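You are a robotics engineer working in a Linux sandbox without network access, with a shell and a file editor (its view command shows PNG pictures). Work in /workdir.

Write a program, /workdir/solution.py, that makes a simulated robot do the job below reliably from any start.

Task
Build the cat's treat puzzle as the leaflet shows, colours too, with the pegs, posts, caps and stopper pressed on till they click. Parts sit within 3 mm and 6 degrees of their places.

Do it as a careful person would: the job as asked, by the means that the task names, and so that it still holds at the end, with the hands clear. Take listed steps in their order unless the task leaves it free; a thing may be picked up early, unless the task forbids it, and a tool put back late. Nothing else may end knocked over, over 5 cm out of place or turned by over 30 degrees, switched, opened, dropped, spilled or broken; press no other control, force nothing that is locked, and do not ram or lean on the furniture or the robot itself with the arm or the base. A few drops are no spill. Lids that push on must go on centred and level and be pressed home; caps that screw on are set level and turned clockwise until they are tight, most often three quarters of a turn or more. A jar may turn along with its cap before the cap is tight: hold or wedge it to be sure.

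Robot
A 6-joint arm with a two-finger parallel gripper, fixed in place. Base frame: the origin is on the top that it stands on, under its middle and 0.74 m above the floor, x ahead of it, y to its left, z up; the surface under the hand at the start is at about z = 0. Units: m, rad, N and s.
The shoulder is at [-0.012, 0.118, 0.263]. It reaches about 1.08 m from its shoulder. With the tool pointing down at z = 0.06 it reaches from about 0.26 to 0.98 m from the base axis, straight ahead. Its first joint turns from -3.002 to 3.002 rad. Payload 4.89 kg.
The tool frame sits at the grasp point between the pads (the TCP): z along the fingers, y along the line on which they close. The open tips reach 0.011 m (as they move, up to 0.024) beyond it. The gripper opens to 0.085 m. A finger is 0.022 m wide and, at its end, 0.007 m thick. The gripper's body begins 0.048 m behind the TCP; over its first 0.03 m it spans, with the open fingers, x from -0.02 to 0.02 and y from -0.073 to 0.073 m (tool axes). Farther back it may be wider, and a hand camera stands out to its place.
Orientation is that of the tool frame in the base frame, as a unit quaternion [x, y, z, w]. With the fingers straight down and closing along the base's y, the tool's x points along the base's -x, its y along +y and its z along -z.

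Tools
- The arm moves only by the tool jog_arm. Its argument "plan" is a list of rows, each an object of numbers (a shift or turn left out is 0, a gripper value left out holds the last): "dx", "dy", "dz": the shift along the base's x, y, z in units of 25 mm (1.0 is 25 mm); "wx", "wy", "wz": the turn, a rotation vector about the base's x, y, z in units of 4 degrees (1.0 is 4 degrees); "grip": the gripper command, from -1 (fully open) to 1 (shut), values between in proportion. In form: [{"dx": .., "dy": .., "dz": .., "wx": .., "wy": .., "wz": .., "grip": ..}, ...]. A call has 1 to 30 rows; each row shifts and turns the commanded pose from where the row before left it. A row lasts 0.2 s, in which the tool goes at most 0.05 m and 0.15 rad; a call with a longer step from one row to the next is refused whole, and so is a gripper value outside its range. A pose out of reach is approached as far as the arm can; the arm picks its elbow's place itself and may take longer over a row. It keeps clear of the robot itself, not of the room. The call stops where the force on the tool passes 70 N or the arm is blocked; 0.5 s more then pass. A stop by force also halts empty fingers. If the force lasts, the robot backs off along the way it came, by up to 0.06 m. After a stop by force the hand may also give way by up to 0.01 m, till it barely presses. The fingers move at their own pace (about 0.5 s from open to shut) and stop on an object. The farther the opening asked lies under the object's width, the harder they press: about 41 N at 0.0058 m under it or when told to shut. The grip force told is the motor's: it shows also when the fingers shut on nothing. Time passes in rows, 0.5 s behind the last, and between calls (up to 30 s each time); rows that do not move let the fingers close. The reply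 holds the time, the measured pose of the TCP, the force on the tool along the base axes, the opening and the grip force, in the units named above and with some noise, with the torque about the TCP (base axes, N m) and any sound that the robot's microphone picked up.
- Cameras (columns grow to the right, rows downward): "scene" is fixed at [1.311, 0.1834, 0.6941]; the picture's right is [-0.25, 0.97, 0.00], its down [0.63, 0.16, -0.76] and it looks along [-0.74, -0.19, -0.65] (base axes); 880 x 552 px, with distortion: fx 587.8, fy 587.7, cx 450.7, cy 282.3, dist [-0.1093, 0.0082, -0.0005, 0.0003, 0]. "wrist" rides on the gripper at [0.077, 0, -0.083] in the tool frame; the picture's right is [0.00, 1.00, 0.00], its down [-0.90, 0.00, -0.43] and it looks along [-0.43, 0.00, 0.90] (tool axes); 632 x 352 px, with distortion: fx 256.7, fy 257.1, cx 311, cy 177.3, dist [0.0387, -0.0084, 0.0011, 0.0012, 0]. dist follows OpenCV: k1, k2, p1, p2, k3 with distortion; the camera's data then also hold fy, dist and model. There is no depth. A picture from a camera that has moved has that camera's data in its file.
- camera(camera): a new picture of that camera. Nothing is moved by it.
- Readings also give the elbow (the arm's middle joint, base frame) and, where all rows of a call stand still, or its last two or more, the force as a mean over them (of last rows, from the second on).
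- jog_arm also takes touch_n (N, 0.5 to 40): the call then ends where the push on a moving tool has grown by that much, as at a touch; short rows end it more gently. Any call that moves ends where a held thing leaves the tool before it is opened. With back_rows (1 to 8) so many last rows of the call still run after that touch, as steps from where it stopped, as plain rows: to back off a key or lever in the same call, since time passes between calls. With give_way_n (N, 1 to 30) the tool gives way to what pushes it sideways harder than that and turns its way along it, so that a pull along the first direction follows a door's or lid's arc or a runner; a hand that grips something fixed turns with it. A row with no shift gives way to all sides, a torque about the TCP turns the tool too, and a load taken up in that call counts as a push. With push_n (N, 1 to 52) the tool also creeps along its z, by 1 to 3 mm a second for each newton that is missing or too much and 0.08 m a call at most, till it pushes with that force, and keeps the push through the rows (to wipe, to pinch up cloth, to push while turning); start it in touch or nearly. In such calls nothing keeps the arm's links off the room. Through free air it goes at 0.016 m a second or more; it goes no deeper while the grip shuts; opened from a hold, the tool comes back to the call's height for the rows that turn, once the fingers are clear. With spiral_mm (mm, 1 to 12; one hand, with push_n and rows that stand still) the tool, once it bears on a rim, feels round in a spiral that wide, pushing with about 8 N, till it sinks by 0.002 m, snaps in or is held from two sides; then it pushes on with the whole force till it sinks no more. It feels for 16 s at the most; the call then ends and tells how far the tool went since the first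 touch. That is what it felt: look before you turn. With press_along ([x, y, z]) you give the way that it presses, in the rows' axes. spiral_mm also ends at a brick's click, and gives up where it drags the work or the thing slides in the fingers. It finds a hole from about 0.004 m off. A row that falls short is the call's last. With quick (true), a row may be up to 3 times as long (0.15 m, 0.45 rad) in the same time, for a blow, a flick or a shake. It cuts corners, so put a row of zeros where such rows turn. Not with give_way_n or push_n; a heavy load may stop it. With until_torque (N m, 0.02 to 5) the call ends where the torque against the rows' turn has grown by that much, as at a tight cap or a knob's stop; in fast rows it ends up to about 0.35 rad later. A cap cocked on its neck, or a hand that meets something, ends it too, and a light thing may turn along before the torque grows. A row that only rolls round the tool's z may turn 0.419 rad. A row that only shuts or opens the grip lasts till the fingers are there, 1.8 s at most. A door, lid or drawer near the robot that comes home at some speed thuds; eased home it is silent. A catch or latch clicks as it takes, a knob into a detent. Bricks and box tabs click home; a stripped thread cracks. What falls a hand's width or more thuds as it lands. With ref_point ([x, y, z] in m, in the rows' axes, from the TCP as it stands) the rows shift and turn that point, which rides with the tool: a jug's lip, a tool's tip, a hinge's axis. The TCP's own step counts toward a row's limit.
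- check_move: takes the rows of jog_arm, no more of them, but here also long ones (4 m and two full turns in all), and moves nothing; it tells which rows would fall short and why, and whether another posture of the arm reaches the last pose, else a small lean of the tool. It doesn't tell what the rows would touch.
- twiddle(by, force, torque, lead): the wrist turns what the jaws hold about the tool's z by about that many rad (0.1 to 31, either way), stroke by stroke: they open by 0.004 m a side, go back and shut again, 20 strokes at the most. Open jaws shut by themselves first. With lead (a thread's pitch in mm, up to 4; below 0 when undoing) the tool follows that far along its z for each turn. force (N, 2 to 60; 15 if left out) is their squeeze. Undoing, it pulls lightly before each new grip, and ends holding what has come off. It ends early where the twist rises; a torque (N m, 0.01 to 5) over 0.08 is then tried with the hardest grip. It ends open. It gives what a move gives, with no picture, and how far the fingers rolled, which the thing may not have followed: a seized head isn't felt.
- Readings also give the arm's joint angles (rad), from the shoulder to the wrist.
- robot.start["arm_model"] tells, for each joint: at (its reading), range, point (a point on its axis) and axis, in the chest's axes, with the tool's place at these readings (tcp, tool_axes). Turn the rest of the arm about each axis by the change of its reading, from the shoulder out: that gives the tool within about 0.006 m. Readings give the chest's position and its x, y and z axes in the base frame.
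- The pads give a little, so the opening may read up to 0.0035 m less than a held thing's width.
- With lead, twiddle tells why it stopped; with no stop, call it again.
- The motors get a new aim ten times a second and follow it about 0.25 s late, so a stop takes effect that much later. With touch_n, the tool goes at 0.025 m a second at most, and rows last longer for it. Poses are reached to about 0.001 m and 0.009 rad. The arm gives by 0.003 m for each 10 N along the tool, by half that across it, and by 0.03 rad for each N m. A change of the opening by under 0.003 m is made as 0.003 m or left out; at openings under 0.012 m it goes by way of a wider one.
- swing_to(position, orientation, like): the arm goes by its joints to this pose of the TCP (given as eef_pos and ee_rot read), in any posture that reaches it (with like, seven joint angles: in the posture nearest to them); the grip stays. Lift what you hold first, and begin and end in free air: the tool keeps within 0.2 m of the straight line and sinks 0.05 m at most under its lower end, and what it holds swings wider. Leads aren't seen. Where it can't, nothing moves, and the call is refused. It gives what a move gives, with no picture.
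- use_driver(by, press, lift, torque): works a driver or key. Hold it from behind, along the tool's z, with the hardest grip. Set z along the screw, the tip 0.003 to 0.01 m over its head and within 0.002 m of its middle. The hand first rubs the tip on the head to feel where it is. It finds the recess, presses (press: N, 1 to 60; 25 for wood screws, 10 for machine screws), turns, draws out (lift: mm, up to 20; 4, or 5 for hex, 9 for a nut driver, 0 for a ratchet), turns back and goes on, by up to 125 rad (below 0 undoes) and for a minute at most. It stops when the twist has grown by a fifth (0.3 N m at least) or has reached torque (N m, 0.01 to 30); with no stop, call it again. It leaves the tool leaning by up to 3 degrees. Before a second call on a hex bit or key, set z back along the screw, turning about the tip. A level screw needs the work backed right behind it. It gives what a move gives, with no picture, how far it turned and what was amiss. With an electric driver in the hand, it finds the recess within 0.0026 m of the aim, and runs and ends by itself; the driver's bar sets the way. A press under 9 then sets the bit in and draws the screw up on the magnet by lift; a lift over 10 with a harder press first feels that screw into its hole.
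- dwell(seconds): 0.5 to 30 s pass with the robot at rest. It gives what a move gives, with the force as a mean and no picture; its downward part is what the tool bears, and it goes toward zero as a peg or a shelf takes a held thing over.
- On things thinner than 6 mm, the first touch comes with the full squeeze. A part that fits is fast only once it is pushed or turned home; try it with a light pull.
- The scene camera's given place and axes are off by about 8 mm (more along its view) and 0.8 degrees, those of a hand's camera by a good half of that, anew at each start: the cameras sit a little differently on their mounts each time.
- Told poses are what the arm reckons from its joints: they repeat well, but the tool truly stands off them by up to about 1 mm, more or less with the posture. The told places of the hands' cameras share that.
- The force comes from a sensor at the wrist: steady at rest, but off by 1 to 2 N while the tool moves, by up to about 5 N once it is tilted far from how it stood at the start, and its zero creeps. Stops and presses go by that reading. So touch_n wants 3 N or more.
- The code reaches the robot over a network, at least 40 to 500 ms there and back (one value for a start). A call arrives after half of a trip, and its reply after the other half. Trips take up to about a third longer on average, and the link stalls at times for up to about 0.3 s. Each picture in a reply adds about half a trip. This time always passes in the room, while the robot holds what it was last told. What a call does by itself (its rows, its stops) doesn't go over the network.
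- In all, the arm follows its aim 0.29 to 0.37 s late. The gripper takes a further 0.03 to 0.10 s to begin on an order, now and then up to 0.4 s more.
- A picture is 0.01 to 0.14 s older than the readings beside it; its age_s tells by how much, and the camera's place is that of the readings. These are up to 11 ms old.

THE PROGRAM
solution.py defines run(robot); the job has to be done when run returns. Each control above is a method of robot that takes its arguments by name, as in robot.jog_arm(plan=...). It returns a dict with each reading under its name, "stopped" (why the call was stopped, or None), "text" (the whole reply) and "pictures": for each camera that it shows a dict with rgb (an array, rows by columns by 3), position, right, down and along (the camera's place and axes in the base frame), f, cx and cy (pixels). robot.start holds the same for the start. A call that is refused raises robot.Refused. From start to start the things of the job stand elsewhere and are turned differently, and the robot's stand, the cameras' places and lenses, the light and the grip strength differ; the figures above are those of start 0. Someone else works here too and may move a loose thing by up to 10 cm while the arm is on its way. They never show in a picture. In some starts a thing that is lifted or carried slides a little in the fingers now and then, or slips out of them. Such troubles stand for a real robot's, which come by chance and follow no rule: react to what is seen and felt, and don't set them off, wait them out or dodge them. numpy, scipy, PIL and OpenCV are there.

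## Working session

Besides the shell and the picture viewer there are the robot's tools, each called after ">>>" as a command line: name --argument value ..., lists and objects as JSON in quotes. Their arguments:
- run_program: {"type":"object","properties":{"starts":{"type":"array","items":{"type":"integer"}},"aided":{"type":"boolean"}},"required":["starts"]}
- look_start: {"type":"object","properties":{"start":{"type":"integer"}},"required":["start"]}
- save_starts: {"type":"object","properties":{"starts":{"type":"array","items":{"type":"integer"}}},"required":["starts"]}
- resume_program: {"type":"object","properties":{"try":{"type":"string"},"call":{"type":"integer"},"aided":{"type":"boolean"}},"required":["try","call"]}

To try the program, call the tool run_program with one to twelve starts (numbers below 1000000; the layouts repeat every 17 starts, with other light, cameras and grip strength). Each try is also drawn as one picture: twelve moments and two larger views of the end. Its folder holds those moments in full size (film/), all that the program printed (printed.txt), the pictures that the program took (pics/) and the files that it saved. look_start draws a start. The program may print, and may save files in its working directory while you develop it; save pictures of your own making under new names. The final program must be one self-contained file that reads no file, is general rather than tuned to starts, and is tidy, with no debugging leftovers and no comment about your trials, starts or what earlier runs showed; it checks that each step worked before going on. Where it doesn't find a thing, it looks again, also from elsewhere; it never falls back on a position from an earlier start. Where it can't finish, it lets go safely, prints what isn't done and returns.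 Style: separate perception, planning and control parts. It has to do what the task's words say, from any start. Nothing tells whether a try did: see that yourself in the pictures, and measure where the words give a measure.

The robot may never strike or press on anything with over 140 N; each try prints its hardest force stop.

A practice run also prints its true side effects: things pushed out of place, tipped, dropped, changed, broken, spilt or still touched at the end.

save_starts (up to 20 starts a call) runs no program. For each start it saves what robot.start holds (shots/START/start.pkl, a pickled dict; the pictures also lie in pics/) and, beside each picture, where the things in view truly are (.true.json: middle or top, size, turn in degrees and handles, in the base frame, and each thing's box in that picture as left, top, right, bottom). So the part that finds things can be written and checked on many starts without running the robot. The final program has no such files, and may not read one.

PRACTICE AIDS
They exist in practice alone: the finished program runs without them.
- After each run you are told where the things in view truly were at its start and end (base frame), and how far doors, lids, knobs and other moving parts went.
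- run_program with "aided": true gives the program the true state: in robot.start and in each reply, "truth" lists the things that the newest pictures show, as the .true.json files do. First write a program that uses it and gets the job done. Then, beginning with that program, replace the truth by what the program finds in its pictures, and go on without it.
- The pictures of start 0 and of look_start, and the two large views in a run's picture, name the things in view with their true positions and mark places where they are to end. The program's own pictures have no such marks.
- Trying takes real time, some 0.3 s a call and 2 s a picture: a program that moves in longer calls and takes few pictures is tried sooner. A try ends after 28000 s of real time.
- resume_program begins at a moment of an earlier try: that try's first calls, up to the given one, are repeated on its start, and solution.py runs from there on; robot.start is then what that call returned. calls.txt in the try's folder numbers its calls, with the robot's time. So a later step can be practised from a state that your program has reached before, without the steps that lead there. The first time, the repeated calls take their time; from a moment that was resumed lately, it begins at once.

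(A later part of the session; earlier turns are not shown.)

```bash
cd /workdir && ls -la . src dev runs | head -150 && wc -l src/*.py dev/*.py
```

```text
.:
total 96
drwxr-xr-x  8 agent agent  4096 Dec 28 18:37 .
drwxr-xr-x 22 root  root   4096 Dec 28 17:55 ..
drwxr-xr-x  2 agent agent  4096 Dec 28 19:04 dev
drwxr-xr-x  2 agent agent  4096 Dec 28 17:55 pics
drwxr-xr-x 24 agent agent  4096 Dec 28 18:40 runs
drwxr-xr-x 29 agent agent  4096 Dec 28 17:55 shots
-rw-r--r--  1 agent agent 59198 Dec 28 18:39 solution.py
drwxr-xr-x  2 agent agent  4096 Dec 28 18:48 src
drwxr-xr-x  3 agent agent  4096 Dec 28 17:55 start0

dev:
total 76384
drwxr-xr-x 2 agent agent     4096 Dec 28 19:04 .
drwxr-xr-x 8 agent agent     4096 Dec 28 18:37 ..
-rw-r--r-- 1 agent agent     1215 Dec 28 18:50 a.py
-rw-r--r-- 1 agent agent     1763 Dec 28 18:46 b.py
-rw-r--r-- 1 agent agent      183 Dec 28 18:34 build.sh
-rw-r--r-- 1 agent agent      440 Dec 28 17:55 cal5.pkl
-rw-r--r-- 1 agent agent     3908 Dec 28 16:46 calib0.py
-rw-r--r-- 1 agent agent     3599 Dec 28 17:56 explib.py
-rw-r--r-- 1 agent agent     1542 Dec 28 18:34 hook.py
-rw-r--r-- 1 agent agent     4208 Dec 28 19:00 lib.py
-rw-r--r-- 1 agent agent 36011362 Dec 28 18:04 log6.pkl
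-rw-r--r-- 1 agent agent 24917129 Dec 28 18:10 log7.pkl
-rw-r--r-- 1 agent agent  2765362 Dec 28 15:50 m0.png
-rw-r--r-- 1 agent agent  2862718 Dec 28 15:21 m1.png
-rw-r--r-- 1 agent agent  3088842 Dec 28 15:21 m2.png
-rw-r--r-- 1 agent agent  2830339 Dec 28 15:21 m3.png
-rw-r--r-- 1 agent agent   754911 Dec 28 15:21 m4.png
-rw-r--r-- 1 agent agent     1104 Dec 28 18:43 mkset.py
-rw-r--r-- 1 agent agent      583 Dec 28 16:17 mont.py
-rw-r--r-- 1 agent agent      127 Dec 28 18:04 pr.sh
-rw-r--r-- 1 agent agent     1850 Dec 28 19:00 t_find.py
-rw-r--r-- 1 agent agent     1043 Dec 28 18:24 t_scene.py
-rw-r--r-- 1 agent agent      715 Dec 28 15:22 tr.py
-rw-r--r-- 1 agent agent  1923233 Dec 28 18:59 z.png
-rw-r--r-- 1 agent agent  1109766 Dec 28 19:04 z1.png
-rw-r--r-- 1 agent agent  1860593 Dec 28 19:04 z2.png

runs:
total 96
drwxr-xr-x 24 agent agent 4096 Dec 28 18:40 .
drwxr-xr-x  8 agent agent 4096 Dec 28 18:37 ..
drwxr-xr-x  3 agent agent 4096 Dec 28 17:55 002_start16
drwxr-xr-x  2 agent agent 4096 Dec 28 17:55 004_start0
drwxr-xr-x  2 agent agent 4096 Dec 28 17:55 005_start5
drwxr-xr-x  4 agent agent 4096 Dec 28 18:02 006_start5
drwxr-xr-x  4 agent agent 4096 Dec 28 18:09 007_start5
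drwxr-xr-x  3 agent agent 4096 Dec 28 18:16 008_start5
drwxr-xr-x  4 agent agent 4096 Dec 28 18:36 009_start1
drwxr-xr-x  4 agent agent 4096 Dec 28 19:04 009_start5
drwxr-xr-x  4 agent agent 4096 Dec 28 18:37 010_start5
drwxr-xr-x  4 agent agent 4096 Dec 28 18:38 011_start5
drwxr-xr-x  4 agent agent 4096 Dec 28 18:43 012_start0
drwxr-xr-x  4 agent agent 4096 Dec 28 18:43 012_start1
drwxr-xr-x  4 agent agent 4096 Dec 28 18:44 012_start10
drwxr-xr-x  4 agent agent 4096 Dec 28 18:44 012_start12
drwxr-xr-x  4 agent agent 4096 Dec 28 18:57 012_start13
drwxr-xr-x  4 agent agent 4096 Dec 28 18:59 012_start15
drwxr-xr-x  4 agent agent 4096 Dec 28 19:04 012_start16
drwxr-xr-x  4 agent agent 4096 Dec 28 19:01 012_start2
drwxr-xr-x  4 agent agent 4096 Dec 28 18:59 012_start4
drwxr-xr-x  4 agent agent 4096 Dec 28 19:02 012_start6
drwxr-xr-x  4 agent agent 4096 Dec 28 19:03 012_start7
drwxr-xr-x  4 agent agent 4096 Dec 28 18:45 012_start9

src:
total 96
drwxr-xr-x 2 agent agent  4096 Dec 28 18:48 .
drwxr-xr-x 8 agent agent  4096 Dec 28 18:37 ..
-rw-r--r-- 1 agent agent  2452 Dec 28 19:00 00_geometry.py
-rw-r--r-- 1 agent agent 19824 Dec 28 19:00 10_models.py
-rw-r--r-- 1 agent agent 20616 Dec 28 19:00 20_vision.py
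-rw-r--r-- 1 agent agent  9083 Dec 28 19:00 30_finding.py
-rw-r--r-- 1 agent agent 12303 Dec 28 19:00 40_motion.py
-rw-r--r-- 1 agent agent  2794 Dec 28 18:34 60_control.py
-rw-r--r-- 1 agent agent  4715 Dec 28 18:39 70_job.py
   97 src/00_geometry.py
  402 src/10_models.py
  404 src/20_vision.py
  170 src/30_finding.py
  214 src/40_motion.py
   70 src/60_control.py
   91 src/70_job.py
   13 dev/a.py
   25 dev/b.py
   61 dev/calib0.py
   51 dev/explib.py
   35 dev/hook.py
   70 dev/lib.py
   13 dev/mkset.py
   10 dev/mont.py
   27 dev/t_find.py
   13 dev/t_scene.py
   15 dev/tr.py
 1781 total
```

```bash
cd /workdir && cat src/00_geometry.py src/10_models.py
```

```text
"""Builds the cat's treat puzzle as its leaflet shows.

The file has five parts: geometry, models of the things, perception, planning and control.
Lengths are in metres unless they are multiplied by MM; poses are 4x4 matrices in the base frame.
"""
import functools
import itertools
from dataclasses import dataclass, field

import cv2
import numpy as np
from scipy import ndimage
from scipy.spatial.transform import Rotation

# ======================================================================================
# Geometry
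# ======================================================================================

MM = 1e-3
DEG = np.pi / 180
X, Y, Z = np.eye(3)


def unit(v):
    v = np.asarray(v, float)
    return v / np.maximum(np.linalg.norm(v, axis=-1, keepdims=True), 1e-12)


def rot(vector):
    """Rotation matrix of a rotation vector."""
    return cv2.Rodrigues(np.asarray(vector, float))[0]


def rotvec(matrix):
    return Rotation.from_matrix(matrix).as_rotvec()


def pose(position=(0, 0, 0), rotation=None):
    T = np.eye(4)
    T[:3, 3] = position
    if rotation is not None:
        T[:3, :3] = rotation
    return T


def flat_pose(x, y, z, yaw):
    return pose((x, y, z), rot(Z * yaw))


def inverse(T):
    return pose(-T[:3, :3].T @ T[:3, 3], T[:3, :3].T)


def apply(T, points):
    return np.asarray(points) @ T[:3, :3].T + T[:3, 3]


def to_local(T, points):
    return (np.asarray(points) - T[:3, 3]) @ T[:3, :3]


def shifted(T, shift):
    return pose(T[:3, 3] + shift, T[:3, :3])


def yaw_of(T):
    return np.arctan2(T[1, 0], T[0, 0])


def wrap(angle):
    return (angle + np.pi) % (2 * np.pi) - np.pi


def angle_between(a, b):
    return np.arccos(np.clip(unit(a) @ unit(b), -1, 1))


def swing(a, b):
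    """The smallest rotation that takes direction a to direction b."""
    axis = np.cross(a, b)
    if np.linalg.norm(axis) < 1e-9:
        axis = np.cross(a, X if abs(unit(a)[0]) < 0.9 else Y)
    return rot(unit(axis) * angle_between(a, b))


def gap(A, B):
    """Distance and angle between two poses."""
    cosine = (np.trace(A[:3, :3].T @ B[:3, :3]) - 1) / 2
    return np.linalg.norm(A[:3, 3] - B[:3, 3]), np.arccos(np.clip(cosine, -1, 1))



def square_grid(half, step):
    """Points in a square of the plane z = 0 around the origin."""
    count = int(half / step + 1e-6)
    s = np.arange(-count, count + 1) * step
    return np.c_[np.repeat(s, len(s)), np.tile(s, len(s)), np.zeros(len(s) ** 2)]

# ======================================================================================
# Models of the things (outlines are given in mm; a part's origin is the middle of its foot)
# ======================================================================================

@dataclass
class Edges:
    """Sample points on edges, with their directions and the normals of the two faces that meet there."""
    points: np.ndarray
    tangents: np.ndarray
    first: np.ndarray
    second: np.ndarray
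    crease: np.ndarray          # how well the edge shows when both faces are in view

    def __getitem__(self, pick):
        return Edges(*(a[pick] for a in vars(self).values()))

    def moved(self, T):
        R = T[:3, :3].T
        return Edges(apply(T, self.points), self.tangents @ R, self.first @ R, self.second @ R, self.crease)

    @staticmethod
    def of(points, tangents, first, second, crease=1.0):
        shape = np.shape(points)
        return Edges(*(np.broadcast_to(a, shape) for a in (points, tangents, first, second)),
                     np.broadcast_to(crease, shape[:1]))

    @staticmethod
    def joined(pieces):
        return Edges(*(np.concatenate(a) for a in zip(*(vars(p).values() for p in pieces))))


def rectangle(width, length, centre=(0, 0), radius=0.0):
    """Counter-clockwise outline of a rectangle with rounded corners."""
    corners = []
    for k, (a, b) in enumerate(((1, 1), (-1, 1), (-1, -1), (1, -1))):
        for t in (k + (np.linspace(0, 1, 5) if radius else np.zeros(1))) * np.pi / 2:
            corners.append((a * (width / 2 - radius) + radius * np.cos(t), b * (length / 2 - radius) + radius * np.sin(t)))
    return np.array(corners) + centre


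def circle(radius, centre=(0, 0), count=24):
    t = np.arange(count) * 2 * np.pi / count
    return np.c_[np.cos(t), np.sin(t)] * radius / np.cos(np.pi / count) + centre


def sides_of(outline):
    """Directions, outward normals and lengths of a counter-clockwise outline's sides."""
    step = np.roll(outline, -1, axis=0) - outline
    along = unit(step)
    return along, np.c_[along[:, 1], -along[:, 0]], np.linalg.norm(step, axis=1)


def spread(length, spacing):
    count = max(1, round(length / spacing))
    return (np.arange(count) + 0.5) * length / count


def walk(outline, spacing):
    """Evenly spaced points along an outline, with directions and outward normals, in the plane z = 0."""
    along, out, length = sides_of(outline)
    ends = np.cumsum(length)
    s = spread(ends[-1], spacing)
    side = np.searchsorted(ends, s)
    points = outline[side] + along[side] * (s - ends[side] + length[side])[:, None]
    return [np.c_[a, np.zeros(len(s))] for a in (points, along[side], out[side])]


def outline_distance(outline, points):
    """Signed distance of 2D points from an outline (negative inside)."""
    nearest = np.full(len(points), np.inf)
    inside = np.zeros(len(points), bool)
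    for a, b in zip(outline, np.roll(outline, -1, axis=0)):
        side, offset = b - a, points - a
        share = np.clip(offset @ side / (side @ side), 0, 1)
        nearest = np.minimum(nearest, np.linalg.norm(offset - share[:, None] * side, axis=1))
        if side[1]:
            inside ^= ((offset[:, 1] >= 0) != (points[:, 1] >= b[1])) & (offset[:, 0] < offset[:, 1] * side[0] / side[1])
    return np.where(inside, -nearest, nearest)


def corners(low, high):
    return np.array(list(itertools.product(*zip(low, high))))


def box_distance(points, low, high):
    excess = np.maximum(low - points, points - high)
    return np.linalg.norm(np.maximum(excess, 0), axis=-1) + np.minimum(excess.max(axis=-1), 0)


def box_hides(points, eye, low, high):
    """Whether the box lies between each point and the eye."""
    ray = eye - points
    ray = np.where(np.abs(ray) < 1e-9, 1e-9, ray)
    a, b = (low - points) / ray, (high - points) / ray
    enter, leave = np.minimum(a, b).max(axis=-1), np.maximum(a, b).min(axis=-1)
    return (enter < leave) & (leave > 0) & (enter < 1)


ACROSS_X = pose(rotation=np.c_[Y, Z, X])
ACROSS_Y = pose(rotation=np.c_[X, Z, -Y])


class Prism:
    """An outline drawn out along the z axis of its frame, perhaps with a pocket (a Prism) in its lower face."""

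    def __init__(self, outline, low, high, frame=np.eye(4), pocket=None):
        self.outline, self.low, self.high = np.array(outline) * MM, low * MM, high * MM
        self.frame, self.pocket = frame, pocket

    def distance(self, points):
        p = to_local(self.frame, points)
        d = np.c_[outline_distance(self.outline, p[:, :2]), np.maximum(self.low - p[:, 2], p[:, 2] - self.high)]
        d = np.linalg.norm(np.maximum(d, 0), axis=1) + np.minimum(d.max(axis=1), 0)
        return np.maximum(d, -self.pocket.distance(p)) if self.pocket else d

    def edges(self, spacing):
        points, along, out = walk(self.outline, spacing)
        pieces = [Edges.of(points + Z * self.low, along, out, -Z), Edges.of(points + Z * self.high, along, out, Z)]
        if self.pocket:
            points, along, _ = walk(self.pocket.outline, spacing)
            pieces.append(Edges.of(points + Z * self.low, along, -Z, -Z, 3.0))
        normals = np.c_[sides_of(self.outline)[1], np.zeros(len(self.outline))]
        heights = self.low + spread(self.high - self.low, spacing)
        for k, corner in enumerate(self.outline):
            if normals[k - 1] @ normals[k] < 0.8:
                pieces.append(Edges.of(np.r_[corner, 0] + np.outer(heights, Z), Z, normals[k - 1], normals[k]))
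        return Edges.joined(pieces).moved(self.frame)


class Lathe:
    """A counter-clockwise (radius, height) profile turned about the z axis of its frame."""

    def __init__(self, profile, frame=np.eye(4)):
        self.profile, self.frame = np.array(profile, float) * MM, frame
        along, out, length = sides_of(self.profile)
        rows = [np.r_[self.profile[k] + s * along[k], along[k], out[k]] for k in range(len(length))
                if out[k, 0] > 0.3 for s in spread(length[k], 2.5 * MM)]
        self.flank = np.array(rows)

    def distance(self, points):
        p = to_local(self.frame, points)
        mirrored = np.where(self.profile[:, :1] > 0, self.profile, self.profile - (1, 0))
        return outline_distance(mirrored, np.c_[np.hypot(p[:, 0], p[:, 1]), p[:, 2]])

    @staticmethod
    def _turned(rz, angle):
        rz = np.broadcast_to(rz, (len(angle), 2))
        return np.c_[rz[:, 0] * np.cos(angle), rz[:, 0] * np.sin(angle), rz[:, 1]]

    def edges(self, spacing):
        out = sides_of(self.profile)[1]
        pieces = []
        for k, corner in enumerate(self.profile):
            if corner[0] > 0:
                t = spread(2 * np.pi, spacing / corner[0])
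                pieces.append(Edges.of(self._turned(corner, t), self._turned((1, 0), t + np.pi / 2),
                                       self._turned(out[k - 1], t), self._turned(out[k], t),
                                       float(out[k - 1] @ out[k] < 0.4)))
        return Edges.joined(pieces).moved(self.frame)

    def limbs(self, eye):
        """The lines along which the round flanks turn away from the eye."""
        e, f = to_local(self.frame, eye), self.flank
        cosine = (f[:, 0] - f[:, 5] * (e[2] - f[:, 1]) / f[:, 4]) / max(np.hypot(e[0], e[1]), 1e-6)
        f, opening = f[np.abs(cosine) < 1], np.arccos(cosine[np.abs(cosine) < 1])
        f, t = np.r_[f, f], np.arctan2(e[1], e[0]) + np.r_[opening, -opening]
        normal = self._turned(f[:, 4:], t)
        return Edges.of(self._turned(f[:, :2], t), self._turned(f[:, 2:4], t), normal, normal).moved(self.frame)


@dataclass
class Pinch:
    """A place where the pads can hold a part: a patch in the plane midway between them."""
    width: float                # mm between the pads
    across: tuple               # the patch's sideways and upward ranges, mm
    heights: tuple
    azimuth: float = None       # of the closing line about the part's z; None where it is round
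    penalty: float = 0.0


class PartShape:
    """A loose part: its solids, colour, symmetry and the ways to hold it."""
    MARGIN = 8 * MM

    def __init__(self, name, size, colour, solids, pinches, is_round, clear=(), crease=0.5):
        self.name, self.colour, self.pinches, self.is_round = name, colour, pinches, is_round
        self.high = np.array(size) * MM * (0.5, 0.5, 1)
        self.low = self.high * (-1, -1, 0)
        self.centre = (self.low + self.high) / 2
        self.radius = np.linalg.norm(self.high - self.centre)
        self.origin = self.low - self.MARGIN
        counts = np.ceil((self.high + self.MARGIN - self.origin) / MM).astype(int) + 1
        grid = np.indices(counts).reshape(3, -1).T * MM + self.origin
        opaque = np.min([s.distance(grid) for s in solids], axis=0)
        whole = np.min([opaque] + [s.distance(grid) for s in clear], axis=0)
        self.field = whole.reshape(counts).astype(np.float32)
        self.opaque = (opaque < -0.75 * MM).reshape(counts)
        self.lathes = [s for s in (*solids, *clear) if isinstance(s, Lathe)]
        edges = Edges.joined([s.edges(2.5 * MM) for s in (*solids, *clear)])
        self.edges = edges[self.distance(edges.points + unit(edges.first + edges.second) * MM) > 0.3 * MM]
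        self.edges.crease = self.edges.crease * crease
        self.core = self._scattered(grid[opaque < -1.2 * MM], 24)
        self.skin = np.r_[self._scattered(grid[np.abs(whole) < 0.5 * MM], 120), self.edges.points[::2]]

    @staticmethod
    def _scattered(points, count):
        chosen, nearest = [], np.linalg.norm(points - points.mean(axis=0), axis=1)
        for _ in range(count):
            chosen.append(points[nearest.argmax()])
            nearest = np.minimum(nearest, np.linalg.norm(points - chosen[-1], axis=1))
        return np.array(chosen)

    def distance(self, points):
        near = np.clip(points, self.origin, self.high + self.MARGIN)
        inner = ndimage.map_coordinates(self.field, ((near - self.origin) / MM).T, order=1, mode="nearest")
        return inner + np.linalg.norm(points - near, axis=1) * 0.8

    def hides(self, points, eye):
        hidden = box_hides(points, eye, self.low, self.high)
        start = points[hidden]
        ray = unit(eye - start)
        first = np.maximum(((self.centre - start) * ray).sum(axis=1) - self.radius, MM)
        steps = first[:, None] + np.arange(0, 2 * self.radius, 1.3 * MM)
        cell = ((start - self.origin)[:, None] + steps[..., None] * ray[:, None]) / MM + 0.5
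        cell = np.clip(cell.astype(int), 0, np.array(self.opaque.shape) - 1)
        hidden[hidden] = self.opaque[cell[..., 0], cell[..., 1], cell[..., 2]].any(axis=1)
        return hidden

    def visible_edges(self, eye):
        """Points, directions and weights of the edges that an eye (in the part's frame) sees."""
        edges = Edges.joined([self.edges] + [lathe.limbs(eye) for lathe in self.lathes])
        sight = unit(eye - edges.points)
        a, b = (edges.first * sight).sum(axis=1), (edges.second * sight).sum(axis=1)
        weight = np.where(np.minimum(a, b) < 0.01, 1.0, edges.crease)
        keep = np.flatnonzero((np.maximum(a, b) > -0.01) & (weight > 0)
                              & (np.abs((edges.tangents * sight).sum(axis=1)) < 0.97))
        keep = keep[~self.hides(edges.points[keep], eye)]
        return edges.points[keep], edges.tangents[keep], weight[keep]

    def lowest(self, rotation):
        """Height of the lowest point over the origin when the part is turned so."""
        return (self.skin @ rotation[2]).min()


class SlabShape:
    """A plate whose top face bears lines: the board, a tray or the leaflet."""
    is_round = False

    def __init__(self, name, size, colour, outlines, spacing, frame=np.eye(4), plain_sides=False):
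        self.name, self.colour, self.frame, self.plain_sides = name, colour, frame, plain_sides
        self.high = np.array(size) * MM * (0.5, 0.5, 1)
        self.low = self.high * (-1, -1, 0)
        self.centre = apply(frame, (self.low + self.high) / 2)
        self.radius = np.linalg.norm(self.high - self.low) / 2
        lines = [walk(o * MM, min(spacing * MM, sides_of(o * MM)[2].sum() / 16)) for o in outlines]
        self.points = apply(frame, np.concatenate([line[0] for line in lines]) + Z * self.high[2])
        self.tangents = np.concatenate([line[1] for line in lines]) @ frame[:3, :3].T
        inner = itertools.product(np.linspace(-0.9, 0.9, 7), np.linspace(-0.9, 0.9, 5), [1])
        self.core = apply(frame, np.array(list(inner)) * self.high)
        self.surface = apply(frame, square_grid(1, 0.25) * self.high + Z * self.high[2])

    def distance(self, points):
        return box_distance(to_local(self.frame, points), self.low, self.high)

    def hides(self, points, eye):
        return box_hides(to_local(self.frame, points), to_local(self.frame, eye), self.low + MM, self.high - MM)

    def visible_edges(self, eye):
        count = len(self.points) if to_local(self.frame, eye)[2] > 0.03 else 0
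        points, tangents, weight = self.points[:count], self.tangents[:count], np.ones(count)
        if self.plain_sides:
            facing = ((eye - points) * np.cross(tangents, Z)).sum(axis=1) > 0
            return (np.r_[points, points[facing] * (1, 1, 0)], np.r_[tangents, tangents[facing]],
                    np.r_[np.where(facing, 0.5, 1.0), 0.5 * weight[facing]])
        return points, tangents, weight


def peg_shape(name, colour, height):
    profile = [(0, 0), (4.2, 0), (5, 0.8), (5, 12), (9, 12), (7.1, height - 3.5), (6, height - 1), (3.6, height), (0, height)]
    return PartShape(name, (18, 18, height), colour, [Lathe(profile)], [Pinch(17, (0, 0), (13, height - 4))], True)


def cover_shape(colour):
    profile = [(0, 0), (17.2, 0), (17.2, 7), (22, 7), (22, 11.2), (21.2, 12), (7, 12), (7, 24.8), (5.8, 26), (0, 26)]
    pinches = [Pinch(14, (0, 0), (13, 25)), Pinch(44, (0, 0), (7, 12), penalty=1.5)]
    return PartShape(colour + " cover", (44, 44, 26), colour, [Lathe(profile)], pinches, True)


def post_shape():
    outline = [(-10, 0), (10, 0), (10, 14), (15, 14), (15, 90), (4.5, 90), (4.5, 72), (-4.5, 72), (-4.5, 90), (-15, 90),
               (-15, 14), (-10, 14)]
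    pinches = [Pinch(12, (-15, 15), (50, 90), 0.0), Pinch(30, (-6, 6), (50, 90), np.pi / 2, penalty=1.0)]
    return PartShape("post", (12, 30, 90), None, [Prism(outline, -6, 6, ACROSS_X)], pinches, False, crease=0.7)


def tube_shape():
    axle = [(0, 15), (6, 15), (6, 28), (3.5, 28), (3.5, 41), (0, 41)]
    solids = [Lathe([(0, 0), (16, 0), (16, 8), (0, 8)]), Lathe([(13, 40), (16.2, 40), (16.2, 52), (13, 52)])]
    solids += [Lathe(axle, flat_pose(0, 0, 46 * MM, turn) @ ACROSS_X) for turn in (0, np.pi)]
    wall = Lathe([(13, 8), (16, 8), (16, 64), (13, 64)])
    pinches = [Pinch(32, (0, 0), (38, 63), np.pi / 2), Pinch(32, (0, 0), (2, 34), 0.0, penalty=2.0)]
    return PartShape("tube", (82, 33, 64), "white", solids, pinches, False, clear=[wall], crease=0.7)


def cap_shape():
    block = Prism(rectangle(19, 37), 0, 13.4, pocket=Prism(rectangle(12.6, 30.6), -9, 10))
    pinches = [Pinch(37, (-9.5, 9.5), (0, 13.4), np.pi / 2), Pinch(19, (-18.5, 18.5), (0, 13.4), 0.0, penalty=1.5)]
    return PartShape("cap", (19, 37, 13.4), "black", [block], pinches, False, crease=0.2)


def fence_shape():
    crest = [(x, 36 + 4 * np.cos(x * 3 * np.pi / 64)) for x in np.linspace(64, -64, 25)]
    outline = [(-64, 12), (-50, 12), (-50, 0), (50, 0), (50, 12), (64, 12)] + crest
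    return PartShape("fence", (128, 12, 40), "green", [Prism(outline, -6, 6, ACROSS_Y)],
                     [Pinch(12, (-30, 30), (13, 36), np.pi / 2)], False)


POST, TUBE, CAP, FENCE = post_shape(), tube_shape(), cap_shape(), fence_shape()
STOPPER = PartShape("stopper", (32, 32, 17), "purple",
                    [Lathe([(0, 0), (12.6, 0), (12.6, 7), (16, 7), (16, 15.8), (14.8, 17), (0, 17)])],
                    [Pinch(32, (0, 0), (7, 16))], True)
CUP = PartShape("cup", (42, 42, 34), None,
                [Lathe([(0, 0), (20, 0), (21, 1), (21, 34), (18.3, 34), (18.3, 3), (0, 3)])],
                [Pinch(42, (0, 0), (3, 34))], True)
COVERS = {colour: cover_shape(colour) for colour in ("red", "yellow", "blue")}
PEGS = {"orange": peg_shape("tall peg", "orange", 60), "teal": peg_shape("short peg", "teal", 40)}
KIT = {POST: 2, TUBE: 1, CAP: 2, STOPPER: 1, CUP: 3, FENCE: 2, **dict.fromkeys(COVERS.values(), 1),
       **dict.fromkeys(PEGS.values(), 3)}

# Places on the board, mm from its middle.
WELLS = [(-128, 62), (-62, 62), (4, 62)]
MORTISES = [(70, 56), (140, 56)]
SLOTS = [(78, -26), (78, -78)]
PEG_HOLES = [(x, y) for y in (-22, -76) for x in (-138, -92, -46)]
BOARD = SlabShape("board", (340, 220, 22), "wood",
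                  [rectangle(340, 220, radius=14)] + [circle(21.5, c) for c in WELLS]
                  + [rectangle(12.6, 20.6, c) for c in MORTISES] + [rectangle(101, 12.9, c) for c in SLOTS]
                  + [circle(5.2, c, 16) for c in PEG_HOLES], 8)
TRAY = SlabShape("tray", (210, 280, 18), "wood", [rectangle(210, 280, radius=10)], 8, plain_sides=True)

# The leaflet's origin is the middle of its lower edge; PLAN is its picture of the board from above.
PLAN_CENTRE, PLAN_SCALE = np.array([124.5, -106]), 0.312
PLAN_OUTLINE = rectangle(340 * PLAN_SCALE, 220 * PLAN_SCALE, radius=4)
PLAN = SlabShape("plan", (340 * PLAN_SCALE, 220 * PLAN_SCALE, 0), None, [PLAN_OUTLINE], 3)
LEAFLET = SlabShape("leaflet", (424, 300, 3), "paper",
                    [rectangle(424, 300), PLAN_OUTLINE + PLAN_CENTRE, rectangle(408, 88, (0, -13)), rectangle(204, 176, (0, 31))],
                    12, pose(rotation=rot(X * 60 * DEG)) @ pose((0, 0.15, -3 * MM)))


@dataclass(eq=False)
class Thing:
    shape: object
    pose: np.ndarray
    score: float = 0.0          # the share of it that pictures confirmed
    evidence: float = 0.0       # how much of the pictures it explained
    seen: float = 0.0           # how many of its edge points they could show

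    @property
    def centre(self):
        return apply(self.pose, self.shape.centre)

    @property
    def tilt(self):
        return angle_between(self.pose[:3, 2], Z)

    def distance(self, points):
        return self.shape.distance(to_local(self.pose, points))

    def hides(self, points, eye):
        return self.shape.hides(to_local(self.pose, points), to_local(self.pose, eye))


def tip_reach(opening):
    """How far the fingertips reach beyond the TCP at an opening; the fingers swing on links."""
    link = 57.15 * MM
    return 24 * MM - link + np.sqrt(link ** 2 - (opening / 2 - 6 * MM) ** 2)


@functools.lru_cache(maxsize=None)
def hand_boxes(opening):
    """The hand as boxes (low corner, high corner) in the tool frame; the first two are the pads."""
    w, tip = opening / MM / 2, tip_reach(opening) / MM
    finger = [((-11, w, tip - 37.5), (11, w + 7, tip)),
              ((-8, w + 7, tip - 12), (8, w + 11.5, tip - 2)),
              ((-9, w + 7, tip - 40), (9, w + 14, tip - 12)),
              ((-18, w, tip - 54), (18, w + 33, tip - 38)),
              ((-19.5, w / 2, -66), (19.5, w + 33, tip - 52)),
              ((-19.5, 0, -98), (19.5, 73, -58))]
    boxes = []
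    for low, high in finger:
        boxes += [(low, high), ((low[0], -high[1], low[2]), (high[0], -low[1], high[2]))]
    boxes += [((-18, -25, -100), (18, 25, -48)), ((-36, -36, -150), (36, 36, -98)),
              ((-56, -17, -118), (-30, 17, -81)), ((61, -15, -118), (98, 15, -80)), ((36, -6, -126), (62, 6, -104))]
    return np.array(boxes) * MM



# The robot's stand: its plate, its pole and the arm's foot, as boxes.
STAND = np.array([((-0.14, -0.235, 0), (0.15, 0.145, 0.105)), ((-0.125, -0.205, 0), (-0.055, -0.135, 1.0)),
                  ((-0.005, -0.065, 0), (0.125, 0.065, 0.33))])
POLE, POLE_RADIUS = np.array([-0.09, -0.17]), 0.026
```

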